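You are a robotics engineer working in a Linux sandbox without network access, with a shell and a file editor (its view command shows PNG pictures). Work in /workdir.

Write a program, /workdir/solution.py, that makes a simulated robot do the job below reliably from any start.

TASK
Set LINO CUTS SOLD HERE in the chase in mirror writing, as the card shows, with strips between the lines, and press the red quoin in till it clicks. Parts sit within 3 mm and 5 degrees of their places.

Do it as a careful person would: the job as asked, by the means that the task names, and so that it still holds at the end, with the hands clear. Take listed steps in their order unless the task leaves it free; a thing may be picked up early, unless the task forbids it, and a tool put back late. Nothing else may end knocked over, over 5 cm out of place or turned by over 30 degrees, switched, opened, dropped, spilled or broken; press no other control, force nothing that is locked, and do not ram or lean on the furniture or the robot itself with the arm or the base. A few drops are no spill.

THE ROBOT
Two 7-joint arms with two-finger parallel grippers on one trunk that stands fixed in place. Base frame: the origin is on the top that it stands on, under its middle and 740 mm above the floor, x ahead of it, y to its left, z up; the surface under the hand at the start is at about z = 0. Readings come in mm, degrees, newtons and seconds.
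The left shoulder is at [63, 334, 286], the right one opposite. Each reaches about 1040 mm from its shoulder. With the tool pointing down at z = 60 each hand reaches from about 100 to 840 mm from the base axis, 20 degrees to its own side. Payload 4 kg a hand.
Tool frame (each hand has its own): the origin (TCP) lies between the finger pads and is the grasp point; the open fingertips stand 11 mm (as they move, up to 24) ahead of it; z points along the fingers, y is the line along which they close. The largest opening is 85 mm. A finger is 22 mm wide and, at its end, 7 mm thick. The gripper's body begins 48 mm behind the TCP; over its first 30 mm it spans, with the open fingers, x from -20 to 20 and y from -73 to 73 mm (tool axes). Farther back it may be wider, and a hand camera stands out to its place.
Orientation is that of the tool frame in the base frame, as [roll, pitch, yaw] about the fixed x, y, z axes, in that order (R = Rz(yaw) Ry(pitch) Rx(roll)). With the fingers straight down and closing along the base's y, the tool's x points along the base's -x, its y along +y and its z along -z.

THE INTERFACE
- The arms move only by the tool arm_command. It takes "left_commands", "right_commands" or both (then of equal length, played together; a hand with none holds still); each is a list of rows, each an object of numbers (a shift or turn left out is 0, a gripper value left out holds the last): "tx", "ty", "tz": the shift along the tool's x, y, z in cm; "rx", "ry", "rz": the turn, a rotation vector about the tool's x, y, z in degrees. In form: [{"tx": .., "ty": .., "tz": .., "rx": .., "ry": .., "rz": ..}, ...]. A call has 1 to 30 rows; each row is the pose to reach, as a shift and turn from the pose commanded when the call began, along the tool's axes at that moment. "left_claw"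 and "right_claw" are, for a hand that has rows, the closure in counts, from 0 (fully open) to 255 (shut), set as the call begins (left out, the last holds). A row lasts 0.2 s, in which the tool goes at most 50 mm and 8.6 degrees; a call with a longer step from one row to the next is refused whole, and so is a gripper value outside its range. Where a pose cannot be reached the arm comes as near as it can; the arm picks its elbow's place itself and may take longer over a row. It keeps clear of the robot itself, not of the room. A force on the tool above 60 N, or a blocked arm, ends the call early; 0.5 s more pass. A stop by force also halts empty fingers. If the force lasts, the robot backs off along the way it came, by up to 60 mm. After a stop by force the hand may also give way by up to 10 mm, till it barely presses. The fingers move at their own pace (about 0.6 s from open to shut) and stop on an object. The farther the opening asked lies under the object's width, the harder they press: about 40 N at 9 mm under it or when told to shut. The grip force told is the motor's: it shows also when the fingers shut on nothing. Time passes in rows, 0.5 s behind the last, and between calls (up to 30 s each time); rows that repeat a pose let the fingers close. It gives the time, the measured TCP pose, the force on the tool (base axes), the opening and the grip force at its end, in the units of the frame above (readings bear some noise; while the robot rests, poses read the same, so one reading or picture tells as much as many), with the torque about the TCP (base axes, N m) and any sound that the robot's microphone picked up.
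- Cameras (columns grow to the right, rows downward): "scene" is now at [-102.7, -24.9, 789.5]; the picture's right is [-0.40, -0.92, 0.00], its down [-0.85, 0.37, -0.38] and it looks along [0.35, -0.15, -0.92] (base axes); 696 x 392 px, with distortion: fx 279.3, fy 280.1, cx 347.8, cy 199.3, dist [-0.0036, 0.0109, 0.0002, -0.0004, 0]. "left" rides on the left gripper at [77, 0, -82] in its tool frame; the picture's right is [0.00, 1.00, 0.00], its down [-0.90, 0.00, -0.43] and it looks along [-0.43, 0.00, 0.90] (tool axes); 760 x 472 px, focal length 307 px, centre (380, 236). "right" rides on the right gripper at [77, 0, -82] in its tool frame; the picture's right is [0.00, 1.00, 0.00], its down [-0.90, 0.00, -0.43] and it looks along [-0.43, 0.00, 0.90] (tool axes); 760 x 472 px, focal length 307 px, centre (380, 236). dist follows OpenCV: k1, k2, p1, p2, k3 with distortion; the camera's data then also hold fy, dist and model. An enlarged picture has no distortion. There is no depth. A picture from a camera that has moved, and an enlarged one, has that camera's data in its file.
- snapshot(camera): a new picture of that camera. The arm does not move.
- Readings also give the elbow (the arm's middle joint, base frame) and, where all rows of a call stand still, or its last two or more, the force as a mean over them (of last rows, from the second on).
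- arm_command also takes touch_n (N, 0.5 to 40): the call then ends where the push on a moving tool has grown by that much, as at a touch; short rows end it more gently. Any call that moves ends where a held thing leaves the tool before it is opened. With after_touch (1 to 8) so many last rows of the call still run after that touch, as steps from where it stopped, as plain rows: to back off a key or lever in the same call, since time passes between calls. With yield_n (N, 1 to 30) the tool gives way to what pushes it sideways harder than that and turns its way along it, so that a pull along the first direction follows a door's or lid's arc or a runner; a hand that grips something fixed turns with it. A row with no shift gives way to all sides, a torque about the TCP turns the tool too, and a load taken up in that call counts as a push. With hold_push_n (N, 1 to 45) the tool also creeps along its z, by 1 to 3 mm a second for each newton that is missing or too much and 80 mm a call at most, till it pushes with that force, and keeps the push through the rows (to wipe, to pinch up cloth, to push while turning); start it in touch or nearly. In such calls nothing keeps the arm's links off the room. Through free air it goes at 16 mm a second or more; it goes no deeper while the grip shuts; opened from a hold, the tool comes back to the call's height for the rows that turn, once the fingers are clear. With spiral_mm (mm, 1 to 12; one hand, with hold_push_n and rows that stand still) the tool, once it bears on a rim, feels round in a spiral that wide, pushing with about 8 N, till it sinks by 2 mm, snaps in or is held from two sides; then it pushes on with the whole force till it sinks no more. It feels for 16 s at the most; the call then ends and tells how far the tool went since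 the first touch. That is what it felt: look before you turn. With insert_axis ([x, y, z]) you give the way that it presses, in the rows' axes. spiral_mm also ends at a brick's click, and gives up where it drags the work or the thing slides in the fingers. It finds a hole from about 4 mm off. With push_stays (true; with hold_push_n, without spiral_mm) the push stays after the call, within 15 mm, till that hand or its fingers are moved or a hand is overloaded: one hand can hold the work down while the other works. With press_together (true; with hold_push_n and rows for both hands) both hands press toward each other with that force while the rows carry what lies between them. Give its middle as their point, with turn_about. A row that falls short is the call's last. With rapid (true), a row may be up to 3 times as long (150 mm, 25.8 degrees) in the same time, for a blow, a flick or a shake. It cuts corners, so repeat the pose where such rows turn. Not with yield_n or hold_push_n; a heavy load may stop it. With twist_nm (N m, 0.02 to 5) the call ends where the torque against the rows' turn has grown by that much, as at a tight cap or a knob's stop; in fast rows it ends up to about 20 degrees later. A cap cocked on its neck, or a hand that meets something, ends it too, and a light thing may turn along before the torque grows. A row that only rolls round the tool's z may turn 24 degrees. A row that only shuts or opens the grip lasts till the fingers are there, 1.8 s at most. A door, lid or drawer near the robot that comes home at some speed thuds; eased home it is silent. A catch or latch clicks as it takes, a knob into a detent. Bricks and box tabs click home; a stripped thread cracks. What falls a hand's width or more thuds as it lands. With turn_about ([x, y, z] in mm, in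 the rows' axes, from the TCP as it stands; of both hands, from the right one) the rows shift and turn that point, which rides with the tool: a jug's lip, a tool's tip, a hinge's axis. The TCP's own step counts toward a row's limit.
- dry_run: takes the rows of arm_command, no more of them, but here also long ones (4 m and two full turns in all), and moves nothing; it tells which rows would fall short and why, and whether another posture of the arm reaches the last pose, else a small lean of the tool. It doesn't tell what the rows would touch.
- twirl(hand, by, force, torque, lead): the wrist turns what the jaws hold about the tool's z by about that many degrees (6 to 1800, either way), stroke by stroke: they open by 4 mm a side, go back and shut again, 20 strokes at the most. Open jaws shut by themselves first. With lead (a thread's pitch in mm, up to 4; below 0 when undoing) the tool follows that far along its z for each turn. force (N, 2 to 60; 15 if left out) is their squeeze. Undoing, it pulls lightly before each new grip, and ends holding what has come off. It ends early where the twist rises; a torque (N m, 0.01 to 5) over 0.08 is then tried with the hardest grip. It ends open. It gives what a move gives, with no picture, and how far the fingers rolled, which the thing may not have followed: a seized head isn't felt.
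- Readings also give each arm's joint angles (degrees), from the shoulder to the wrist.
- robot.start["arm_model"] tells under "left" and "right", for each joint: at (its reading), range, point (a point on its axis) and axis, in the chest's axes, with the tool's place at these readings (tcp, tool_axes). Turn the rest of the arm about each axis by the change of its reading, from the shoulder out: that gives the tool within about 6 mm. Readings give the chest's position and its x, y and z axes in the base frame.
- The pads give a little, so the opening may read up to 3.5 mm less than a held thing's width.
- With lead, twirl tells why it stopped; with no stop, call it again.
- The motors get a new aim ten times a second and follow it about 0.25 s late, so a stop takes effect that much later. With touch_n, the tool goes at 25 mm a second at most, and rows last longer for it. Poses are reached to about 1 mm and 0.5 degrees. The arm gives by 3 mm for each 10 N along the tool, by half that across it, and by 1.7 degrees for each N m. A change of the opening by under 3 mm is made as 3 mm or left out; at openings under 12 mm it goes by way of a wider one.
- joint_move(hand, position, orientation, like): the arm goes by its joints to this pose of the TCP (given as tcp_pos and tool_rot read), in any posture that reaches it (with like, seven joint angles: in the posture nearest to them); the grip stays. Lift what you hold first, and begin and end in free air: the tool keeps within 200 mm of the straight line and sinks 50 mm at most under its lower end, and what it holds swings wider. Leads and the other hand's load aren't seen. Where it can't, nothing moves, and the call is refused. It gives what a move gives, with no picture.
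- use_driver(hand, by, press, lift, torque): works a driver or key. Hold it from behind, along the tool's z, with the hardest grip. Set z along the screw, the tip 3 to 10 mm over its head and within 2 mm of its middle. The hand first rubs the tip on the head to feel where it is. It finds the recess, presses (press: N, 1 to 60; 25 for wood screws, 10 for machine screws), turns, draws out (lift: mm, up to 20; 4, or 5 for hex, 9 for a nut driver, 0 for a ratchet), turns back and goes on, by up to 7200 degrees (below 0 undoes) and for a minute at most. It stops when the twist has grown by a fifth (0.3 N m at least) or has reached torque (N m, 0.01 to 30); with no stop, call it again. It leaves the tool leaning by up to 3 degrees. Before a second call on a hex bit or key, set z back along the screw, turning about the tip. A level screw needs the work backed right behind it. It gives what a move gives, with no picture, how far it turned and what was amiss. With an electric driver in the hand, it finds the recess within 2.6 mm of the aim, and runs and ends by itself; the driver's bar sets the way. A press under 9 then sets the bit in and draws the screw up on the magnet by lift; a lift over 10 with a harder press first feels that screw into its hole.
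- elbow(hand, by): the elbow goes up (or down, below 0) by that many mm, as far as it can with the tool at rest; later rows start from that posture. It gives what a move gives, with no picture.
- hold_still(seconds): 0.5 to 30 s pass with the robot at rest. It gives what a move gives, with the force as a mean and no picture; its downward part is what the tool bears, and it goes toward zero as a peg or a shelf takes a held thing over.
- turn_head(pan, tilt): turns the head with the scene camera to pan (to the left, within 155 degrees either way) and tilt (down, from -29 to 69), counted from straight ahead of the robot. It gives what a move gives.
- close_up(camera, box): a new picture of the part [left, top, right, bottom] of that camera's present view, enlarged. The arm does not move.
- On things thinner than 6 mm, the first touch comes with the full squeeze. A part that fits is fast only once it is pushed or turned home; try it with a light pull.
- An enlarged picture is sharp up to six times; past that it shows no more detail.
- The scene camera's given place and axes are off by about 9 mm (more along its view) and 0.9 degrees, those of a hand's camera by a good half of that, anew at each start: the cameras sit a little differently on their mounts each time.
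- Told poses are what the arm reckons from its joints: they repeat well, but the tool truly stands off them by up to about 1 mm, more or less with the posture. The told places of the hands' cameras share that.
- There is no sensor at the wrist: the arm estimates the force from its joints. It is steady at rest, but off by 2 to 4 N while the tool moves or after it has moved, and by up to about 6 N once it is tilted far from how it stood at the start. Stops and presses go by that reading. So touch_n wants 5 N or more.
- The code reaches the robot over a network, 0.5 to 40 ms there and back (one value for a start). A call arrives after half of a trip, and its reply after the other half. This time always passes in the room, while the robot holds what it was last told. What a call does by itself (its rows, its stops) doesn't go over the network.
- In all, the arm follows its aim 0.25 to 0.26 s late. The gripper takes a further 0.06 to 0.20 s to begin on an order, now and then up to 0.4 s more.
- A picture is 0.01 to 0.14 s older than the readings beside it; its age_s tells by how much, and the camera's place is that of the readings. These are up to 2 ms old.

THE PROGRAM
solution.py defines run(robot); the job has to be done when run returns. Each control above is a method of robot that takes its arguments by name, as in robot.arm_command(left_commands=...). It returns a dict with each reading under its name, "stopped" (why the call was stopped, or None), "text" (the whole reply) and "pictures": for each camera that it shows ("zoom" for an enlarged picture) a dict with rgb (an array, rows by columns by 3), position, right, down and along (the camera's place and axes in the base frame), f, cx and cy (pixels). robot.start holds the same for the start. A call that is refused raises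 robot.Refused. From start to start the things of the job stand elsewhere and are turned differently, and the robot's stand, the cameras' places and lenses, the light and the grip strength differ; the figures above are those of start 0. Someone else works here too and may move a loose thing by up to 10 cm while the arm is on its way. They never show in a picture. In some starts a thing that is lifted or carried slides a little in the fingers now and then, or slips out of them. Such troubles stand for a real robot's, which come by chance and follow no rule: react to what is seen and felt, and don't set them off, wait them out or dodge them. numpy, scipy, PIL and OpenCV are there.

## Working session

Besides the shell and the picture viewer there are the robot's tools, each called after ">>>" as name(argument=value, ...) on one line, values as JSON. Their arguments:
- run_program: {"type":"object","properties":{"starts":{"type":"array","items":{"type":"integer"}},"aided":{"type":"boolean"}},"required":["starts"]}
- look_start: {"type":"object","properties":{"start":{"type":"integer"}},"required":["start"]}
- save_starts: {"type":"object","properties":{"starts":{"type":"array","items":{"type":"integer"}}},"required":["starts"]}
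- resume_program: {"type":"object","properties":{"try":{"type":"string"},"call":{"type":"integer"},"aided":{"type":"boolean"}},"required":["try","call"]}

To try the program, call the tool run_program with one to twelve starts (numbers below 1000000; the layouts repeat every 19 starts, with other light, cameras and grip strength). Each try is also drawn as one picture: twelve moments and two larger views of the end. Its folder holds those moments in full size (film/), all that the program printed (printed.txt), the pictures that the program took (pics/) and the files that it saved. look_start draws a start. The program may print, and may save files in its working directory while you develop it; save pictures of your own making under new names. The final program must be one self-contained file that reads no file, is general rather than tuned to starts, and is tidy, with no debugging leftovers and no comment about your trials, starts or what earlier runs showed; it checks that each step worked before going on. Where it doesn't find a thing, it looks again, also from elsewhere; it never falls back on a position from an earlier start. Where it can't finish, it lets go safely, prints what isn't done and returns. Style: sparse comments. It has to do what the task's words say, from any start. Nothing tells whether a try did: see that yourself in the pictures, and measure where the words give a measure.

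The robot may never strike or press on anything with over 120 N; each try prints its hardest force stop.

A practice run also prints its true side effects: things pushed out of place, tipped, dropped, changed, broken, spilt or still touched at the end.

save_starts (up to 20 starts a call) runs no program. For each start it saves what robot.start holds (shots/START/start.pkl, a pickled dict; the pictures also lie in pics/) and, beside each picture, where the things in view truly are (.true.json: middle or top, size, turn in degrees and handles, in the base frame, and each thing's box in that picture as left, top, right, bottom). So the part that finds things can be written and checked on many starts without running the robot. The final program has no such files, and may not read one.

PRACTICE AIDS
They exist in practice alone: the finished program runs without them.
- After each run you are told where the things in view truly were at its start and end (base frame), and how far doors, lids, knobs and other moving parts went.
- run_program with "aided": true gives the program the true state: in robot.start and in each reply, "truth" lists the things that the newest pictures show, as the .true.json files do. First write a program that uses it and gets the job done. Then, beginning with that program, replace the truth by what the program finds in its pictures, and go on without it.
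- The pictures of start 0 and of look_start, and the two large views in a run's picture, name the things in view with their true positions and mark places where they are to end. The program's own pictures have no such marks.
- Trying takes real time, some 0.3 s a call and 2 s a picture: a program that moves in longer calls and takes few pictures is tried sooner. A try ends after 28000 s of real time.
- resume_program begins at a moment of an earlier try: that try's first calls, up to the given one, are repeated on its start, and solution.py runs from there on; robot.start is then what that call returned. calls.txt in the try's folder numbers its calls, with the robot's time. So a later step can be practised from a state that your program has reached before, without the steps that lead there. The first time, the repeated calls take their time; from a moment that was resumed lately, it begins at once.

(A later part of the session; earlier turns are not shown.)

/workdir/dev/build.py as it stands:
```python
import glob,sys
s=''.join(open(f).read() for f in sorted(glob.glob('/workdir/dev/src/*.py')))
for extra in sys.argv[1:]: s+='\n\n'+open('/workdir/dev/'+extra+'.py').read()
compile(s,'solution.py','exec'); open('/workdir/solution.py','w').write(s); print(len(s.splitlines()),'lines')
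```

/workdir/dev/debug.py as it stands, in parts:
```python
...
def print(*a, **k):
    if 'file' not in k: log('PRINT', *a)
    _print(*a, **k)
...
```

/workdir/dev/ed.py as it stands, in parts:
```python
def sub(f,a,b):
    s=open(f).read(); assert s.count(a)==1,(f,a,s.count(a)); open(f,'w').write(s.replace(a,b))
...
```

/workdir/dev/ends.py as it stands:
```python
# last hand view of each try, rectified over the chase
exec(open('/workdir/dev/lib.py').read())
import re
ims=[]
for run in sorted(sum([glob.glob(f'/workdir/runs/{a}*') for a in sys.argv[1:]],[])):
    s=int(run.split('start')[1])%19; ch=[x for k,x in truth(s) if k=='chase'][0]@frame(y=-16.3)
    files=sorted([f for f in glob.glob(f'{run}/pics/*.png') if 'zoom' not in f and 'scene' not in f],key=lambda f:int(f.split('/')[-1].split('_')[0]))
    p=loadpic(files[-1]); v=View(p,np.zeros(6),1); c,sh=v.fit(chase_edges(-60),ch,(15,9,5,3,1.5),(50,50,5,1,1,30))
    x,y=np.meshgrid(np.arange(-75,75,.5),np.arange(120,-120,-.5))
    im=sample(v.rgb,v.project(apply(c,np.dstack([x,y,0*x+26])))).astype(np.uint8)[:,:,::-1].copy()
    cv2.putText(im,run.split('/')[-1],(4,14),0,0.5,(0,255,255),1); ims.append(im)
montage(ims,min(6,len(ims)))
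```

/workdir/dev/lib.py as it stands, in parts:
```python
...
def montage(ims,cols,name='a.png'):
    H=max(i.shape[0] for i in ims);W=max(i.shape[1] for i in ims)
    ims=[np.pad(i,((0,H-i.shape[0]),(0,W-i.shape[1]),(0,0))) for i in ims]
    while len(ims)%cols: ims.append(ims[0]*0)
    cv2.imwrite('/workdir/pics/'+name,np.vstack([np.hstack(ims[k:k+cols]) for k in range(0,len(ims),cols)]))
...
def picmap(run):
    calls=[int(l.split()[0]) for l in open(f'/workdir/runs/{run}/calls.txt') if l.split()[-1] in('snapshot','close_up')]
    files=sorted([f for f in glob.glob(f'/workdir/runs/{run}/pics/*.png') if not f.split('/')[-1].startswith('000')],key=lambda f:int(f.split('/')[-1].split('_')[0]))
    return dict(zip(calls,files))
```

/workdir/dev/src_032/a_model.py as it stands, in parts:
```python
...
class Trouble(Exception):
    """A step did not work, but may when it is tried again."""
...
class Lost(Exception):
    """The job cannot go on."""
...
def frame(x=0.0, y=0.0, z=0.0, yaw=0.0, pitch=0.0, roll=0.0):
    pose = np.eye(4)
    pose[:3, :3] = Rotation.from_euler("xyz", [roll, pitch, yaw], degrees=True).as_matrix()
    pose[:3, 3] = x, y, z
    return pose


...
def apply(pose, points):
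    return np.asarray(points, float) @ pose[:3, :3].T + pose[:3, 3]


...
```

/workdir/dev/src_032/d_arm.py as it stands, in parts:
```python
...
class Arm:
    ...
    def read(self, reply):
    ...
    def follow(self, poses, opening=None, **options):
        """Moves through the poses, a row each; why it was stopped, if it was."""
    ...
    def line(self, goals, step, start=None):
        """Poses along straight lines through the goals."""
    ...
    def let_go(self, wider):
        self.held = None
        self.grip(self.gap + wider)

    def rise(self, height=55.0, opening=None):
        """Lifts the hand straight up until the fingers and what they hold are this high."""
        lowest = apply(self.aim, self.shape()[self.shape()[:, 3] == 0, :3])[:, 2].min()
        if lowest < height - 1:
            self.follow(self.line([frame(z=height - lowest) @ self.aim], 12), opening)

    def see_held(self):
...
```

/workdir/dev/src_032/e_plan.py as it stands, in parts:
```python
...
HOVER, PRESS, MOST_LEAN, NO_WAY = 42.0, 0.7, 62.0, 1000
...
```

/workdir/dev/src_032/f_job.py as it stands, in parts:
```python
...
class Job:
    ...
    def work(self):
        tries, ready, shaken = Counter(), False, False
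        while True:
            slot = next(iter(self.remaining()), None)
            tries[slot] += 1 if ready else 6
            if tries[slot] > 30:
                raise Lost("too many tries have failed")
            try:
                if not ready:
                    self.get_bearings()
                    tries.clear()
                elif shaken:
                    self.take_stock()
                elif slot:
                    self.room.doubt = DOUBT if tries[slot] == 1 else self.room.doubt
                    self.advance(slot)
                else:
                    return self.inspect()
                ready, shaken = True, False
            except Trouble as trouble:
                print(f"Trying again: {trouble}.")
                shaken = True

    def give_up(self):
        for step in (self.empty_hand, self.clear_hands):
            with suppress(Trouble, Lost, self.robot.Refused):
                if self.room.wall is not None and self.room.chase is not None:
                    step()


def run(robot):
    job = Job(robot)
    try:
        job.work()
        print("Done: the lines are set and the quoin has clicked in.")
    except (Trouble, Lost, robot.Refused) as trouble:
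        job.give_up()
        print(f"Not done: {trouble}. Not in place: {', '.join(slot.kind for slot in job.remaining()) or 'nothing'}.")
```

```bash
cd /workdir && python3 dev/ends.py 032; grep -v '^\[[0-9]* [0-9]*s\]     \|SET \|HELD' runs/032_start141/log.txt | awk -F'[][ ]' '$2>380' | cut -c1-130 | grep -v "approach -> True\|look_around -> [0-9][0-9]" | head -150
```

```text
[383 863s] place O
[393 886s] approach left strip [414.    2.8  -0.   86.6] tool [414.   3.  29. -93.  -0.   0.] open 32
[400 901s] place strip
[416 937s] approach left C [138.9  42.    0.  156.9] tool [140.  42.  37. 157.   0.   0.] open 54
[421 946s] place C
[434 978s] approach left U [360.1 -10.6   0.   77. ] tool [ 360.  -11.   37. -103.   -0.   -0.] open 54
[439 984s] place U
[452 1014s] survey T [ 191.5 -438.5   10. ] slant 0
[478 1046s] survey -> T [ 188.76 -434.93   11.  ] slant 3 z [ 0.   -0.05  1.  ]
[478 1046s] fetch T
[482 1057s] approach right T [ 188.8 -434.4    1.    54. ] tool [ 195. -441.   37.  144.   15.   16.] open 49
[487 1066s] put_down 
[492 1090s] PRINT Trying again: the T slipped out of the fingers.
[492 1090s] take_stock 
[492 1090s] empty_hand 
[497 1098s] look_around scene
[499 1101s] identify_stray wood [291.5 -14.5  12. ]
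[499 1101s] identify_stray -> T [ 297.3  -12.6   12.5 -160. ] slant 90.0
[502 1106s] look_around right
[504 1109s] identify_stray strip [-77.5 -77.5  12. ]
[504 1109s] take_stock -> done 7
[504 1109s] survey T [287.91 -15.99  12.5 ] slant 90
[516 1132s] survey -> T [287.28 -17.48  12.5 ] slant 90 z [-0.94 -0.34  0.  ]
[516 1132s] fetch T
[520 1145s] approach left T [ 296.7  -14.1   12.5 -160. ] tool [286. -18.  37. 110.  -0.   0.] open 47.0
[526 1157s] put_down 
[532 1165s] put_down -> [ 385.     5.8   12.5 -150. ] slant 90
[532 1165s] survey T [376.3    0.75  12.5 ] slant 90
[543 1186s] survey -> T [374.53  -0.37  12.5 ] slant 90 z [-0.87 -0.5   0.  ]
[543 1186s] fetch T
[548 1201s] approach left T [ 383.2    4.6   12.5 -150. ] tool [ 359.  -10.   29. -150.   22.  -39.] open 54
[564 1219s] put_down 
[574 1234s] put_down -> [ 275.    0.    0. -150.] slant 0
[574 1234s] approach left T [ 275.    0.    0. -150.] tool [276.   1.  37.  30.   0.   0.] open 54
[592 1249s] place T
[602 1266s] approach left S [ 199.3 -254.7    0.    91.8] tool [ 199. -252.   37.   92.    0.   -0.] open 54
[607 1272s] place S
[618 1296s] approach left strip [408.9 140.9  -0.  100.7] tool [409. 141.  29. -79.   0.  -0.] open 40
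[626 1307s] place strip
[642 1346s] approach left S [333.5 280.5   0.   36.8] tool [335. 282.  37.  37.   0.   0.] open 54
[648 1353s] place S
[659 1373s] fetch O
[663 1382s] approach left O [  74.9 -232.2    0.    12.9] tool [  86. -227.   30. -153.  -14.   27.] open 44
[677 1398s] put_down 
[685 1411s] put_down -> [250. -25.   0.   0.] slant 0
[685 1411s] approach left O [250. -25.   0.   0.] tool [250. -25.  37. 180.   0.   0.] open 54
[688 1414s] approach -> False [251.1 -25.9   0.   14.9] slant 0.0
[688 1414s] approach left O [251.1 -25.9   0.   14.9] tool [ 251.  -26.   37. -165.   -0.    0.] open 54
[693 1419s] place O
[704 1444s] fetch L
[708 1456s] approach left L [335.5  80.2  15.  118. ] tool [315.  69.  36.  28.  14. -26.] open 48
[720 1471s] put_down 
[750 1531s] put_down -> [ 200. -275.    0.  120.] slant 0
[750 1531s] approach left L [ 200. -275.    0.  120.] tool [ 201. -276.   37.  120.    0.    0.] open 54
[763 1544s] place L
[766 1556s] PRINT Trying again: the L slipped out of the fingers.
[766 1556s] take_stock 
[766 1556s] empty_hand 
[771 1565s] look_around scene
[773 1567s] identify_stray wood [ 117.5 -179.5   12. ]
[773 1568s] identify_stray -> L [ 117.5 -178.5   23.    56. ] slant 180.0
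[773 1568s] look_around -> 8 E(257,-474,-85) D(369,-372,25) H(314,-251,137) E(248,103,61) R(427,237,103) strip(262,-358,104) quoin
[776 1575s] look_around left
[777 1576s] look_around -> 8 E(257,-474,-85) D(369,-372,25) H(314,-253,138) E(248,103,61) R(427,237,103) strip(262,-359,104) quoin
[777 1576s] take_stock -> done 12
[777 1576s] survey L [ 117.5 -178.5   13. ] slant 180
[819 1613s] survey -> L [ 116.95 -177.42   13.  ] slant 180 z [ 0. -0. -1.]
[819 1613s] fetch L
[822 1629s] approach left L [ 117.  -177.4   23.    54. ] tool [ 131. -188.   29.  -36.   26.   36.] open 48
[839 1648s] put_down 
[871 1697s] put_down -> [335.    5.8  15.  -60. ] slant 90
[871 1697s] survey L [326.3    0.75  15.  ] slant 90
[885 1719s] survey -> L [326.5    0.46  15.  ] slant 90 z [-0.85 -0.53  0.  ]
[885 1719s] fetch L
[888 1731s] approach left L [335.    5.8  15.  122. ] tool [315.  -7.  36.  32.  16. -25.] open 48
[901 1746s] put_down 
[919 1779s] put_down -> [ 200. -275.    0.  120.] slant 0
[919 1779s] approach left L [ 200. -275.    0.  120.] tool [ 201. -276.   37.  120.    0.    0.] open 54
[931 1790s] place L
[944 1820s] approach right D [ 369.4 -371.8    0.    25.1] tool [ 369. -372.   37.   25.    0.    0.] open 54
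[952 1832s] place D
[965 1862s] approach left strip [ 261.8 -357.6   -0.   104.3] tool [ 262. -358.   29.  104.   -0.   -0.] open 40
[976 1877s] place strip
[990 1908s] approach left H [ 312.6 -251.6    0.   136.6] tool [ 313. -252.   37.  137.    0.    0.] open 54
[995 1914s] place H
[1005 1931s] approach left E [248.2 103.5  -0.   61. ] tool [ 247.  102.   37. -119.   -0.    0.] open 54
[1011 1939s] place E
[1022 1961s] approach left R [426.6 237.4   0.  102.6] tool [427. 237.  37. -77.  -0.   0.] open 54
[1029 1970s] place R
[1041 1991s] fetch E
[1045 2000s] approach right E [ 256.8 -473.6    0.   -85.1] tool [ 261. -473.   33. -175.   -1.   10.] open 47
[1050 2006s] put_down 
[1057 2025s] put_down -> [275. -25.   0.   0.] slant 0
[1057 2025s] approach left E [275. -25.   0.   0.] tool [273. -25.  37. 180.   0.   0.] open 54
[1065 2037s] place E
[1068 2041s] PRINT Trying again: the E slipped out of the fingers.
[1068 2041s] take_stock 
[1068 2041s] empty_hand 
[1071 2046s] look_around scene
[1073 2048s] identify_stray wood [192.5 -20.5  12. ]
[1073 2049s] identify_stray -> E [198.9 -20.5  11.5   6. ] slant 90.0
[1073 2049s] look_around -> 2 quoin(421,-501,-68,z11,s90) E(199,-20,6,z12,s90) unclear []
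[1076 2055s] look_around left
[1078 2057s] identify_stray strip [ 189.5 -161.5   12. ]
[1078 2057s] look_around -> 2 quoin(421,-501,-68,z11,s90) E(199,-20,6,z12,s90) unclear [[190.0, -162.0]]
[1078 2057s] take_stock -> done 18
[1078 2057s] survey E [189.  -21.5  11.5] slant 90
[1088 2074s] survey -> E [189.62 -22.28  11.5 ] slant 90 z [-0.99 -0.1   0.  ]
[1088 2074s] fetch E
[1093 2090s] approach left E [199.6 -21.2  11.5   6. ] tool [194. -22.  35.   6.  -2.  15.] open 54
[1102 2106s] put_down 
[1111 2122s] put_down -> [ 319.2  -10.    11.5 -120. ] slant 90
[1111 2122s] survey E [324.25  -1.3   11.5 ] slant 90
[1122 2141s] survey -> E [324.51  -0.59  11.5 ] slant 90 z [0.5  0.87 0.  ]
[1122 2141s] fetch E
[1126 2152s] approach left E [ 319.5   -9.2   11.5 -120. ] tool [334.  15.  28.  60. -39.  23.] open 54
[1138 2163s] put_down 
[1153 2180s] put_down -> [250. -25.   0.  30.] slant 0
[1153 2180s] approach left E [250. -25.   0.  30.] tool [ 248.  -26.   37. -150.    0.    0.] open 54
[1162 2188s] place E
[1172 2216s] survey quoin [ 414.96 -503.42   11.  ] slant 90
[1186 2246s] survey -> quoin [ 412.49 -502.33   11.  ] slant 90 z [-0.93 -0.37  0.  ]
[1186 2246s] fetch quoin
[1188 2254s] approach right quoin [ 418.1 -500.1   11.   -68. ] tool [ 385. -513.   30.   22.   11.  -28.] open 68
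[1197 2263s] put_down 
[1222 2304s] put_down -> [ 275.    0.    0. -120.] slant 0
[1222 2304s] approach left quoin [ 275.    0.    0. -120.] tool [275.   0.  48.  60.   0.   0.] open 36
[1245 2327s] place quoin
[1264 2374s] PRINT Done: the lines are set and the quoin has clicked in.Traceback (most recent call last):
  File "/workdir/dev/ends.py", line 8, in <module>
    p=loadpic(files[-1]); v=View(p,np.zeros(6),1); c,sh=v.fit(chase_edges(-60),ch,(15,9,5,3,1.5),(50,50,5,1,1,30))
                            ~~~~^^^^^^^^^^^^^^^^^
  File "/workdir/dev/src/b_vision.py", line 40, in __init__
    self.bleed = np.interp(gains[1], (0.72, 0.84), (1.5, 1))
                           ~~~~~^^^
TypeError: 'int' object is not subscriptable
```

View /workdir/pics/a.png

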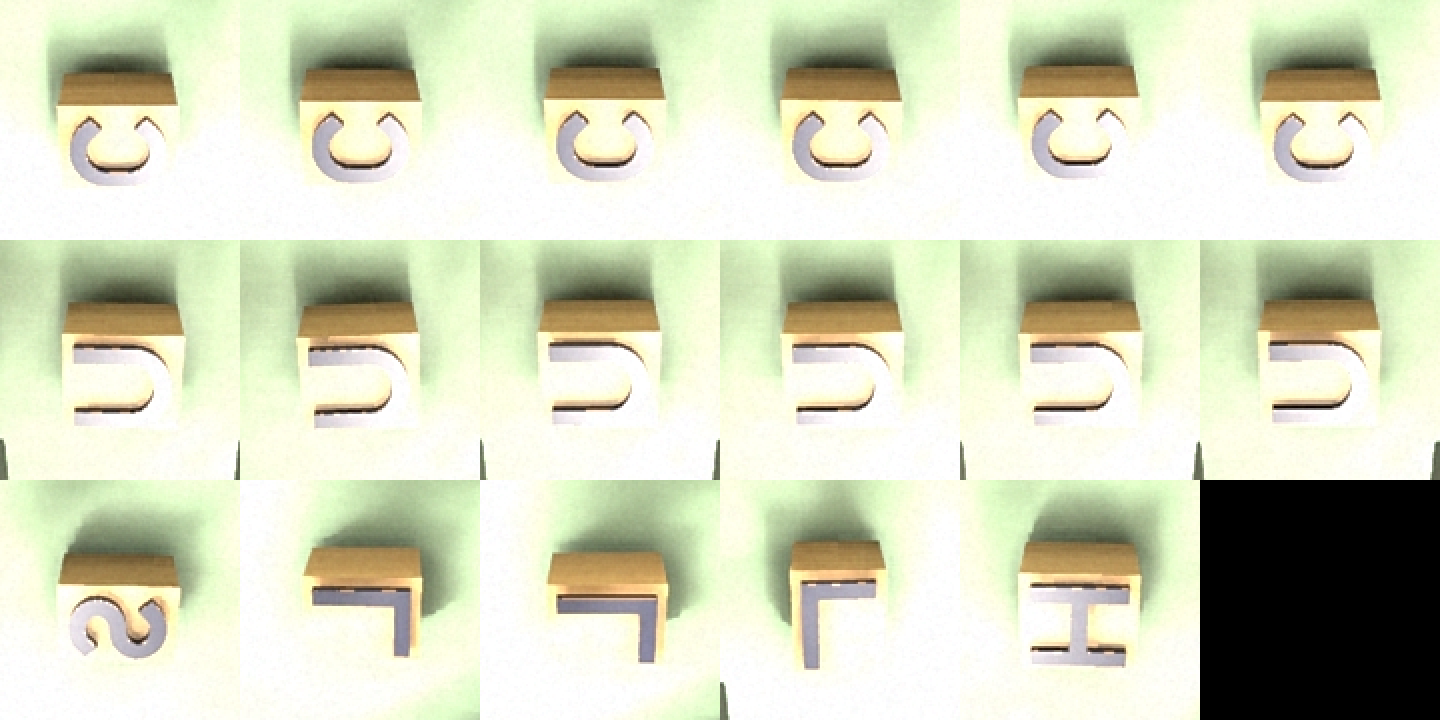

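```bash
cd /workdir && sed -i 's/View(p,np.zeros(6),1)/View(p,np.zeros(6),np.ones(3,np.float32))/' dev/ends.py && cat dev/ends.py && python3 dev/ends.py 032
```

```text
# last hand view of each try, rectified over the chase
exec(open('/workdir/dev/lib.py').read())
import re
ims=[]
for run in sorted(sum([glob.glob(f'/workdir/runs/{a}*') for a in sys.argv[1:]],[])):
    s=int(run.split('start')[1])%19; ch=[x for k,x in truth(s) if k=='chase'][0]@frame(y=-16.3)
    files=sorted([f for f in glob.glob(f'{run}/pics/*.png') if 'zoom' not in f and 'scene' not in f],key=lambda f:int(f.split('/')[-1].split('_')[0]))
    p=loadpic(files[-1]); v=View(p,np.zeros(6),np.ones(3,np.float32)); c,sh=v.fit(chase_edges(-60),ch,(15,9,5,3,1.5),(50,50,5,1,1,30))
    x,y=np.meshgrid(np.arange(-75,75,.5),np.arange(120,-120,-.5))
    im=sample(v.rgb,v.project(apply(c,np.dstack([x,y,0*x+26])))).astype(np.uint8)[:,:,::-1].copy()
    cv2.putText(im,run.split('/')[-1],(4,14),0,0.5,(0,255,255),1); ims.append(im)
montage(ims,min(6,len(ims)))
```

View /workdir/pics/a.png

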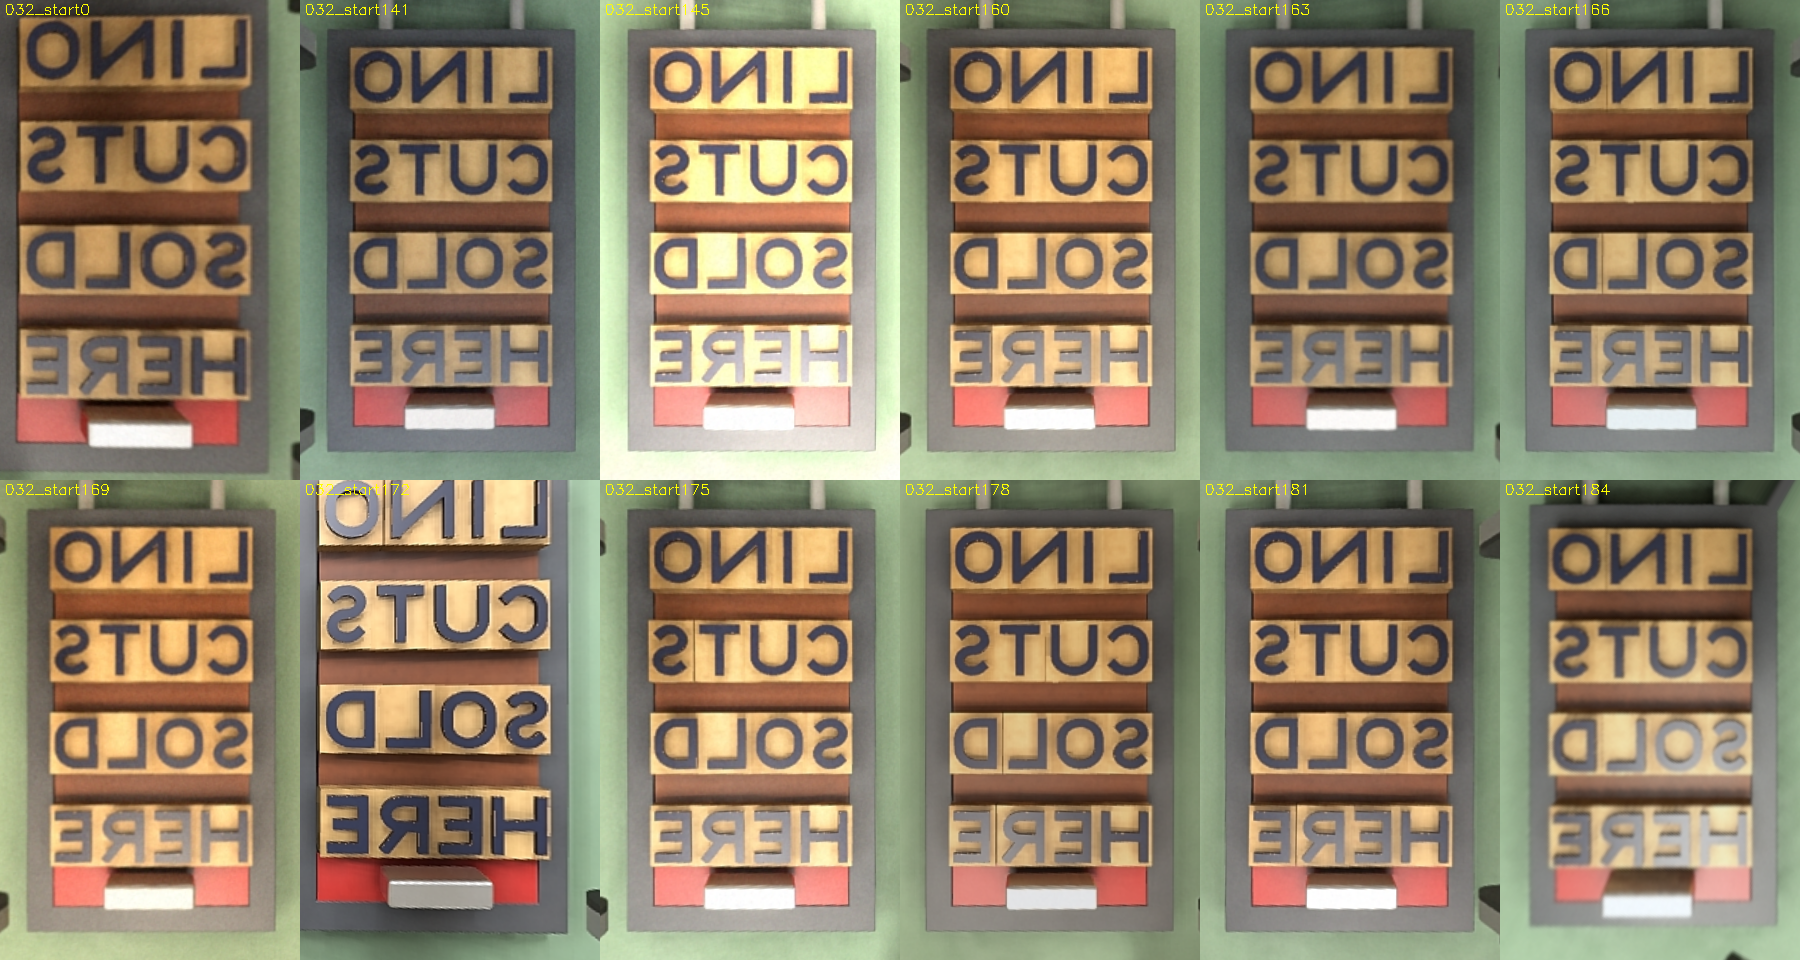

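```bash
cd /workdir && grep -n -B14 -A14 "did not close" runs/032_start169/log.txt | cut -c1-190; echo; grep -B8 -A3 "did not close" runs/030_start150/log.txt | cut -c1-190; echo; grep -B10 -A3 "does not sit well" runs/032_start160/log.txt | cut -c1-190
```

```text
89-[96 215s]     r 3  [510.3, 75.0, 67.0] [179.9, -0.6, -179.5] F [0.1, 1.3, -1.2] gap 30.0 q [ 36  54 -13  67  11  60 132] 
90-[97 220s]     r 17 {'touch_n': 12} [513.3, 78.7, 43.2] [179.9, -0.6, -179.6] F [0.1, 2.3, 0.2] gap 30.0 q [ 36  57 -13  66  12  58 131] 
91-[98 221s]     r 3 {'right_claw': 142} [513.6, 79.1, 43.2] [179.6, -0.6, -179.9] F [0.0, 1.9, -0.5] gap 38.0 q [ 36  57 -13  67  12  58 131] 
92-[99 222s]     r 3  [512.9, 78.8, 64.7] [179.6, -0.6, -179.9] F [-0.4, 1.2, -1.7] gap 38.0 q [ 36  55 -12  66  10  60 132] 
93-[100 223s]   SET I [ 0.41 -0.65  1.95] 0.71 
94-[100 223s] approach right N [237.8 186.9  -0.  119.1] tool [238. 187.  37. 119.  -0.   0.] open 46
95-[101 226s]     r 18 {'right_claw': 118} [367.1, 136.7, 72.0] [-179.9, 0.0, 52.3] F [0.5, 1.7, -0.8] gap 46.0 q [ 67  48  20  81 -18  54   9] 
96-[102 228s]     r 17 {'right_claw': 118} [237.8, 187.5, 78.7] [-180.0, -0.3, -60.9] F [0.6, 0.9, -1.2] gap 46.0 q [  97   53   50   84  -43   63 -100] 
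97-[103 230s]     elbow [  77   46   11   83  -10   53 -125] [238.0, 187.3, 78.5] 
98-[104 231s] approach -> True [236.8 189.2   0.  119.9] slant 0.0
99-[105 232s]     r 3  [236.9, 189.4, 63.9] [-179.8, 0.1, -59.9] F [0.5, 2.5, -0.2] gap 46.0 q [  77   47   10   83  -10   50 -124] 
100-[106 234s]     r 8 {'touch_n': 8} [236.1, 189.4, 36.3] [-179.8, 0.1, -59.9] F [-0.4, 1.5, 0.9] gap 46.0 q [  77   49   10   84  -10   47 -123] 
101-[107 235s]     r 3 {'right_claw': 201} [236.1, 189.3, 36.2] [-179.8, 0.1, -59.9] F [-0.4, 1.6, 0.9] gap 18.0 q [  77   49   10   84  -10   47 -123] 
102-[108 236s]     r 3 {'right_claw': 118} [236.2, 189.3, 36.2] [-179.8, 0.1, -59.9] F [-0.4, 1.6, 0.9] gap 46.0 q [  77   49   10   84  -10   47 -123] 
103:[108 236s] PRINT Trying again: the fingers did not close squarely on the N.
104-[108 236s] take_stock 
105-[108 236s] empty_hand 
106-[109 237s]     r 5  [236.4, 189.5, 77.3] [-179.7, 0.2, -59.9] F [0.9, 1.3, -0.5] gap 46.0 q [  77   46   11   83  -10   52 -124] 
107-[110 241s]     r 19  [525.6, -333.2, 224.9] [-180.0, 0.3, -67.1] F [0.3, 2.4, -1.8] gap 46.0 q [ 13  26  20  90 -10  66 -58] 
108-[111 244s]     r 19  [161.6, -714.8, 381.5] [180.0, 0.0, -75.1] F [0.3, 2.0, 0.9] gap 46.0 q [-40  14  47  81 -10  90  11] 
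109-[112 245s] look_around scene
110-[115 249s] identify_stray wood [ 216. -394.   12.]
111-[115 249s] look_around -> 18 C(322,-245,109) S(509,-204,22) H(591,-202,45) O(632,-136,24) U(158,-78,-80) T(937,-63,96) D(746,-63,-102) O(684,-36,100) R(613,-13,-118) E(754,27,-91) S(253,
112-[116 252s]     r 14 {'right_claw': 1} [339.2, -308.1, 250.8] [179.8, -8.2, -75.2] F [-0.1, 0.8, -0.2] gap 84.8 q [  3   0 -11 118   9  62 -93] 
113-[117 255s]     r 13 {'right_claw': 1} [491.2, 38.2, 138.9] [179.8, -15.1, -75.1] F [0.8, 0.1, -0.7] gap 84.8 q [  41   50  -14   64   23   78 -133] 
114-[118 255s]   SET L [-0.58  0.95  0.11] 0.51 
115-[118 256s]   SET I [-0.42  0.21  0.26] 0.93 
116-[118 256s] look_around right
117-[120 260s] identify_stray wood [267. -46.  12.]

[105 188s]     r 18 {'right_claw': 118} [365.9, 136.2, 73.6] [179.8, -0.3, 52.4] F [0.4, 0.5, 0.6] gap 46.1 q [ 68  48  20  81 -18  54   9] 
[106 189s]     r 17 {'right_claw': 118} [236.4, 187.3, 79.1] [179.9, 0.0, -60.2] F [-0.9, 0.5, 0.1] gap 46.1 q [  97   53   48   84  -42   63 -100] 
[107 191s]     elbow [  84   46   23   83  -20   54 -116] [236.4, 187.5, 79.4] 
[108 191s] approach -> True [235.7 189.1   0.  119.9] slant 0.0
[109 192s]     r 3  [235.3, 189.2, 65.5] [179.9, 0.1, -60.1] F [-0.9, 2.1, 0.9] gap 46.1 q [  84   48   22   84  -21   53 -116] 
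[110 193s]     r 8 {'touch_n': 8} [235.3, 188.8, 36.8] [179.8, 0.0, -60.2] F [0.1, 0.3, 1.3] gap 46.1 q [  83   50   21   84  -22   50 -115] 
[111 194s]     r 3 {'right_claw': 201} [235.3, 188.9, 36.8] [179.8, 0.0, -60.1] F [-0.2, 0.4, 1.3] gap 18.0 q [  83   50   21   84  -22   50 -115] 
[112 195s]     r 3 {'right_claw': 118} [235.3, 188.8, 36.8] [179.8, 0.0, -60.1] F [-0.1, 0.3, 1.4] gap 46.1 q [  83   50   21   84  -22   50 -115] 
[112 195s] PRINT Trying again: the fingers did not close squarely on the N.
[112 195s] take_stock 
[112 195s] empty_hand 
[113 196s]     r 5  [235.7, 188.7, 76.9] [179.9, 0.0, -60.2] F [0.2, 1.4, -0.6] gap 46.1 q [  84   47   23   83  -20   54 -116] 

[214 507s]     l 8 {'touch_n': 8} [414.8, 1.4, 28.5] [-179.9, 0.2, 85.8] F [0.8, 0.5, -0.3] gap 39.7 q [  40   44   -4   98    5   37 -132] 
[215 508s]     l 3 {'left_claw': 242} [414.8, 1.4, 28.4] [-179.9, 0.2, 85.7] F [0.8, 0.5, -0.3] gap 16.1 q [  40   44   -4   98    5   37 -132] 
[215 508s] place strip
[216 509s]   HELD first strip [ 0.41 -0.04  0.   -0.    0.    0.07] [0.8]
[217 511s]     l 5  [415.6, 1.7, 70.7] [-179.9, 0.2, 85.8] F [2.2, -0.6, -0.4] gap 16.1 q [  39   40   -6   97    5   43 -133] 
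[218 515s]     l 14  [296.4, -32.4, 70.2] [180.0, -0.2, -8.5] F [1.5, -0.4, -0.1] gap 16.1 q [ 37  39 -29 107  28  41 -74] 
[219 516s]     elbow [ 50  36 -10 107  10  38 -58] [296.6, -32.4, 70.2] 
[220 520s]     l 13  [320.3, -134.5, 70.1] [-179.9, 0.2, -88.8] F [1.4, 0.5, 0.2] gap 16.1 q [ 43  49 -31  85  29  54   6] 
[221 522s]     elbow [ 51  46 -16  86  16  50  16] [319.4, -134.6, 70.3] 
[223 523s]   HELD later strip [-0. -0.  0. -0.  0. -0.] [0.0, 0.0, 0.0, 0.0, 0.0, 0.0, 0.0, 0.0]
[223 523s] PRINT Trying again: the strip does not sit well in the fingers.
[223 523s] take_stock 
[223 523s] empty_hand 
[224 525s] put_down 
```

```bash
cd /workdir && grep "approach right N\|look_around ->" runs/032_start169/log.txt | grep -o "^\[[0-9]* \|N([^)]*)\|approach right N [^]]*]" | paste -sd' ' | cut -c1-300; grep -A16 "does not sit well" runs/032_start160/log.txt | cut -c1-190; cat > dev/t73.py <<'E'
exec(open('/workdir/dev/lib.py').read())
ims=[]
for a in sys.argv[1:]:
    run,*ks=a.split(','); M=picmap(run)
    for k in ks: im=cv2.imread(M[int(k)]); cv2.putText(im,f'{run} {k}',(4,18),0,0.6,(0,255,255),2); ims.append(im)
montage(ims,2)
E
python3 dev/t73.py 032_start160,216,222,223 032_start169,104
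```

```text
[50  N(238,187,119) [100  approach right N [237.8 186.9  -0.  119.1] [115  N(193,266,109) [120  N(193,266,109) [123  approach right N [193.  265.5  -0.  109.2] [138  approach right N [375.   0.   0. 120.]
[223 523s] PRINT Trying again: the strip does not sit well in the fingers.
[223 523s] take_stock 
[223 523s] empty_hand 
[224 525s] put_down 
[225 527s]     l 10  [318.8, -133.0, 70.1] [-179.9, 0.1, -88.0] F [-0.1, 0.4, 1.6] gap 5.3 q [ 51  46 -16  86  16  50  15] {'stopped': 'stopped in row 1 (left hand): the held thing left the 
[225 527s] PRINT Trying again: the strip slipped out of the fingers.
[225 527s] take_stock 
[225 527s] empty_hand 
[226 527s]     l 2  [318.5, -132.3, 79.2] [180.0, 0.2, -87.9] F [0.5, -0.1, -0.7] gap 5.3 q [ 51  45 -17  86  15  51  15] 
[227 530s]     l 18  [522.0, 388.0, 229.9] [-180.0, -0.1, -51.5] F [0.9, 0.3, -0.3] gap 5.3 q [-12  25  -7  89   3  66  56] 
[228 533s]     l 17  [163.8, 716.7, 381.1] [-179.9, 0.2, -15.0] F [0.2, -0.6, -0.2] gap 5.3 q [-59  12  21  80  -4  89  94] 
[229 534s] look_around scene
[232 537s] identify_stray wood [ 343. -135.   12.]
[232 537s] identify_stray strip [ 433. -552.   12.]
[232 538s] identify_stray strip [ 394. -462.   12.]
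[232 538s] identify_stray strip [ 325. -150.   12.]
[232 538s] identify_stray -> strip [ 323.7 -136.3    6.    87.2] slant 0.0
```

View /workdir/pics/a.png

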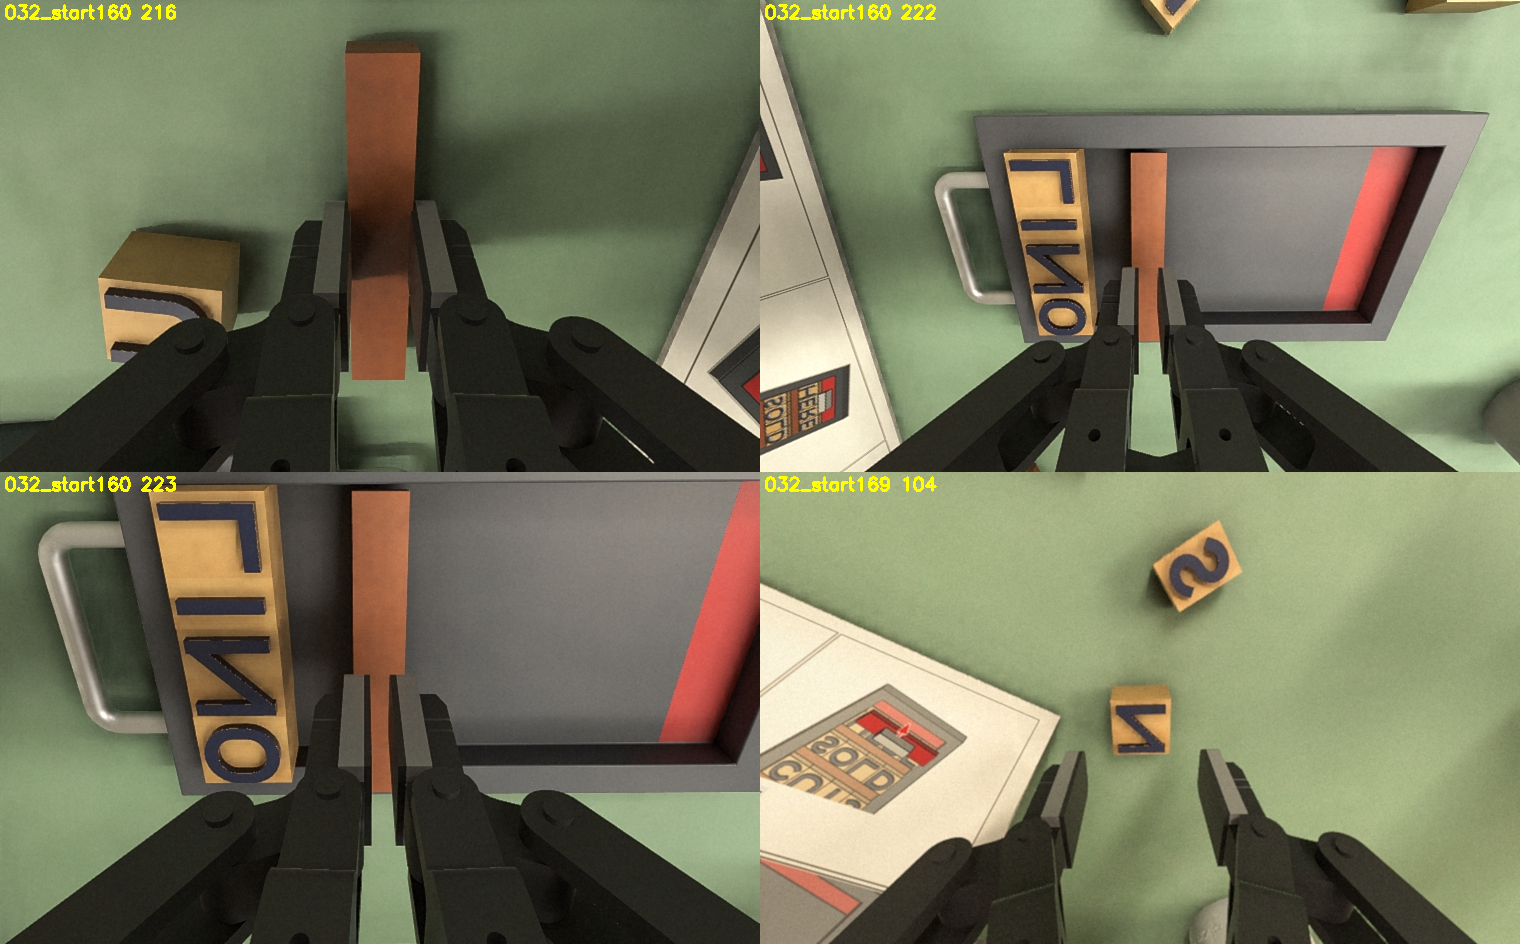

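```bash
cd /workdir && cat > /tmp/e.py <<'E'
exec(open('dev/ed.py').read())
sub(A,'''    def rise(self, height=55.0, opening=None):
        """Lifts the hand straight up until the fingers and what they hold are this high."""
        lowest = apply(self.aim, self.shape()[self.shape()[:, 3] == 0, :3])[:, 2].min()
        if lowest < height - 1:
            self.follow(self.line([frame(z=height - lowest) @ self.aim], 12), opening)
''','''    def lowest(self):
        """The height of the lowest corner of the fingers and what they hold."""
        shape = self.shape()
        return apply(self.aim, shape[shape[:, 3] == 0, :3])[:, 2].min()

    def rise(self, height=55.0):
        if self.lowest() < height - 1:
            self.follow(self.line([frame(z=height - self.lowest()) @ self.aim], 12))

    def lay_down(self):
        """Lowers what the hand holds straight down until it touches, and lets go."""
        if self.held:
            self.follow(self.line([frame(z=-self.lowest()) @ self.aim], 4), touch_n=6)
            self.let_go(12)
''')
sub(J,'for step in (self.empty_hand, self.clear_hands):','for step in (self.empty_hand, self.active.lay_down, self.clear_hands):')
sub(J,'            except Trouble as trouble:\n','            except (Trouble, self.robot.Refused) as trouble:\n')
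sub(J,'    except (Trouble, Lost, robot.Refused) as trouble:\n        job.give_up()\n        print(f"Not done: {trouble}.','    except Lost as reason:\n        job.give_up()\n        print(f"Not done: {reason}.')
E
python3 /tmp/e.py; grep -n "rise(" dev/src/*.py dev/debug.py | cut -c1-110; tail -22 dev/src/f_job.py; grep -n "Refused" dev/debug.py dev/mock.py | cut -c1-160; python3 dev/mock.py 3 | cut -c1-300; python3 dev/build.py debug
```

```text
dev/src/d_arm.py:111:    def rise(self, height=55.0):
dev/src/d_arm.py:270:                self.rise()
dev/src/d_arm.py:289:        self.rise()
dev/src/f_job.py:372:        arm.rise(HOVER)
dev/src/f_job.py:382:        arm.rise()
dev/src/f_job.py:400:        arm.rise(HOVER)
dev/src/f_job.py:413:                return arm.rise(HOVER)
dev/src/f_job.py:445:            arm.rise()
dev/src/f_job.py:513:            arm.rise(HOVER)
dev/src/f_job.py:519:        arm.rise()
                else:
                    return self.inspect()
                ready, shaken = True, False
            except (Trouble, self.robot.Refused) as trouble:
                print(f"Trying again: {trouble}.")
                shaken = True

    def give_up(self):
        for step in (self.empty_hand, self.active.lay_down, self.clear_hands):
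            with suppress(Trouble, Lost, self.robot.Refused):
                if self.room.wall is not None and self.room.chase is not None:
                    step()


def run(robot):
    job = Job(robot)
    try:
        job.work()
        print("Done: the lines are set and the quoin has clicked in.")
    except Lost as reason:
        job.give_up()
        print(f"Not done: {reason}. Not in place: {', '.join(slot.kind for slot in job.remaining()) or 'nothing'}.")
dev/debug.py:6:    def __init__(s, r): s.r = r; s.start = r.start; s.Refused = r.Refused; s.truth = r.start.get('truth')
dev/mock.py:6:        s.start=st; s.Refused=KeyError; s.T={h:frame(*st[h+'_tcp_pos'],*st[h+'_tool_rot'][::-1]) for h in('left','right')}; s.gap=dict(left=85.,ri
3 [0. 0. 0.] [0. 0. 0.] park[164. 716. 380. -15.] park[ 164. -716.  380.   15.] cal5 cal5 - - rN rO/20 lO ls lC lU rT lS ls lS/20 lS rO/10 lO - rD ls lH/10 lH lE lR - rq survey lq/45 lq | len 9508 high 20 top 209 rows 2865 calls 331 cpu 80
2029 lines
```

```bash
cd /workdir && cat > dev/quit.py <<'E'
def _place(self, arm, slot, flip):
    arm.rise(HOVER); raise Lost('(test) forced')
def _empty(self): raise Trouble('(test) no place')
Job.place = _place; Job.empty_hand = _empty
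E
python3 dev/build.py debug quit
```

```text
2035 lines
```

>>> run_program(starts=[6])

```text
start 6: the program ran to its end; ended at 152 s after 72 calls; force stops 0; side effects: none; picture: runs/033_start6/film.png
truly, at the start (base frame, mm): type chase middle [326.0, 126.0, 9.0], turned -80.0 degrees; letter l block middle [199.0, -295.0, 12.0], turned 135.0 degrees; letter i block middle [146.0, -92.0, 12.0], turned -107.0 degrees; letter n block middle [381.0, 481.0, 12.0], turned 161.0 degrees; letter o block middle [297.0, -207.0, 12.0], turned 112.0 degrees; spacing strip middle [392.0, 270.0, 6.0], turned -150.0 degrees; letter c block middle [277.0, 374.0, 12.0], turned -151.0 degrees; letter u block middle [424.0, 365.0, 12.0], turned 12.0 degrees; letter t block middle [134.0, -15.0, 12.0], turned -172.0 degrees; letter s block middle [496.0, 450.0, 12.0], turned 18.0 degrees; spacing strip middle [373.0, 379.0, 6.0], turned -81.0 degrees; letter s block middle [197.0, 299.0, 12.0], turned -95.0 degrees; letter o block middle [372.0, -298.0, 12.0], turned 4.0 degrees; letter l block middle [429.0, -142.0, 12.0], turned -169.0 degrees; letter d block middle [269.0, -136.0, 12.0], turned -37.0 degrees; spacing strip middle [284.0, -44.0, 6.0], turned -17.0 degrees
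truly, at the end (base frame, mm): type chase middle [326.0, 126.0, 9.0], turned -80.0 degrees; letter l block middle [199.0, -295.0, 12.0], turned 135.0 degrees; letter i block middle [146.0, -92.0, 12.0], turned -107.0 degrees; letter n block middle [381.0, 481.0, 12.0], turned 161.0 degrees; letter o block middle [297.0, -207.0, 12.0], turned 112.0 degrees; spacing strip middle [392.0, 270.0, 6.0], turned -150.0 degrees; letter c block middle [277.0, 374.0, 12.0], turned -151.0 degrees; letter u block middle [424.0, 365.0, 12.0], turned 12.0 degrees; letter t block middle [134.0, -15.0, 12.0], turned -172.0 degrees; letter s block middle [496.0, 450.0, 12.0], turned 18.0 degrees; spacing strip middle [373.0, 379.0, 6.0], turned -81.0 degrees; letter s block middle [197.0, 299.0, 12.0], turned -95.0 degrees; letter o block middle [372.0, -298.0, 12.0], turned 4.0 degrees; letter l block middle [429.0, -143.0, 12.0], turned -168.0 degrees; letter d block middle [269.0, -136.0, 12.0], turned -37.0 degrees; spacing strip middle [284.0, -44.0, 6.0], turned -17.0 degrees
Not done: (test) forced. Not in place: L, I, N, O, strip, C, U, T, S, strip, S, O, L, D, strip, H, E, R, E, quoin.
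calls 72, 90 s
```

```bash
cd /workdir && cp -r dev/src dev/src_034 && python3 dev/build.py debug
```

```text
2029 lines
```

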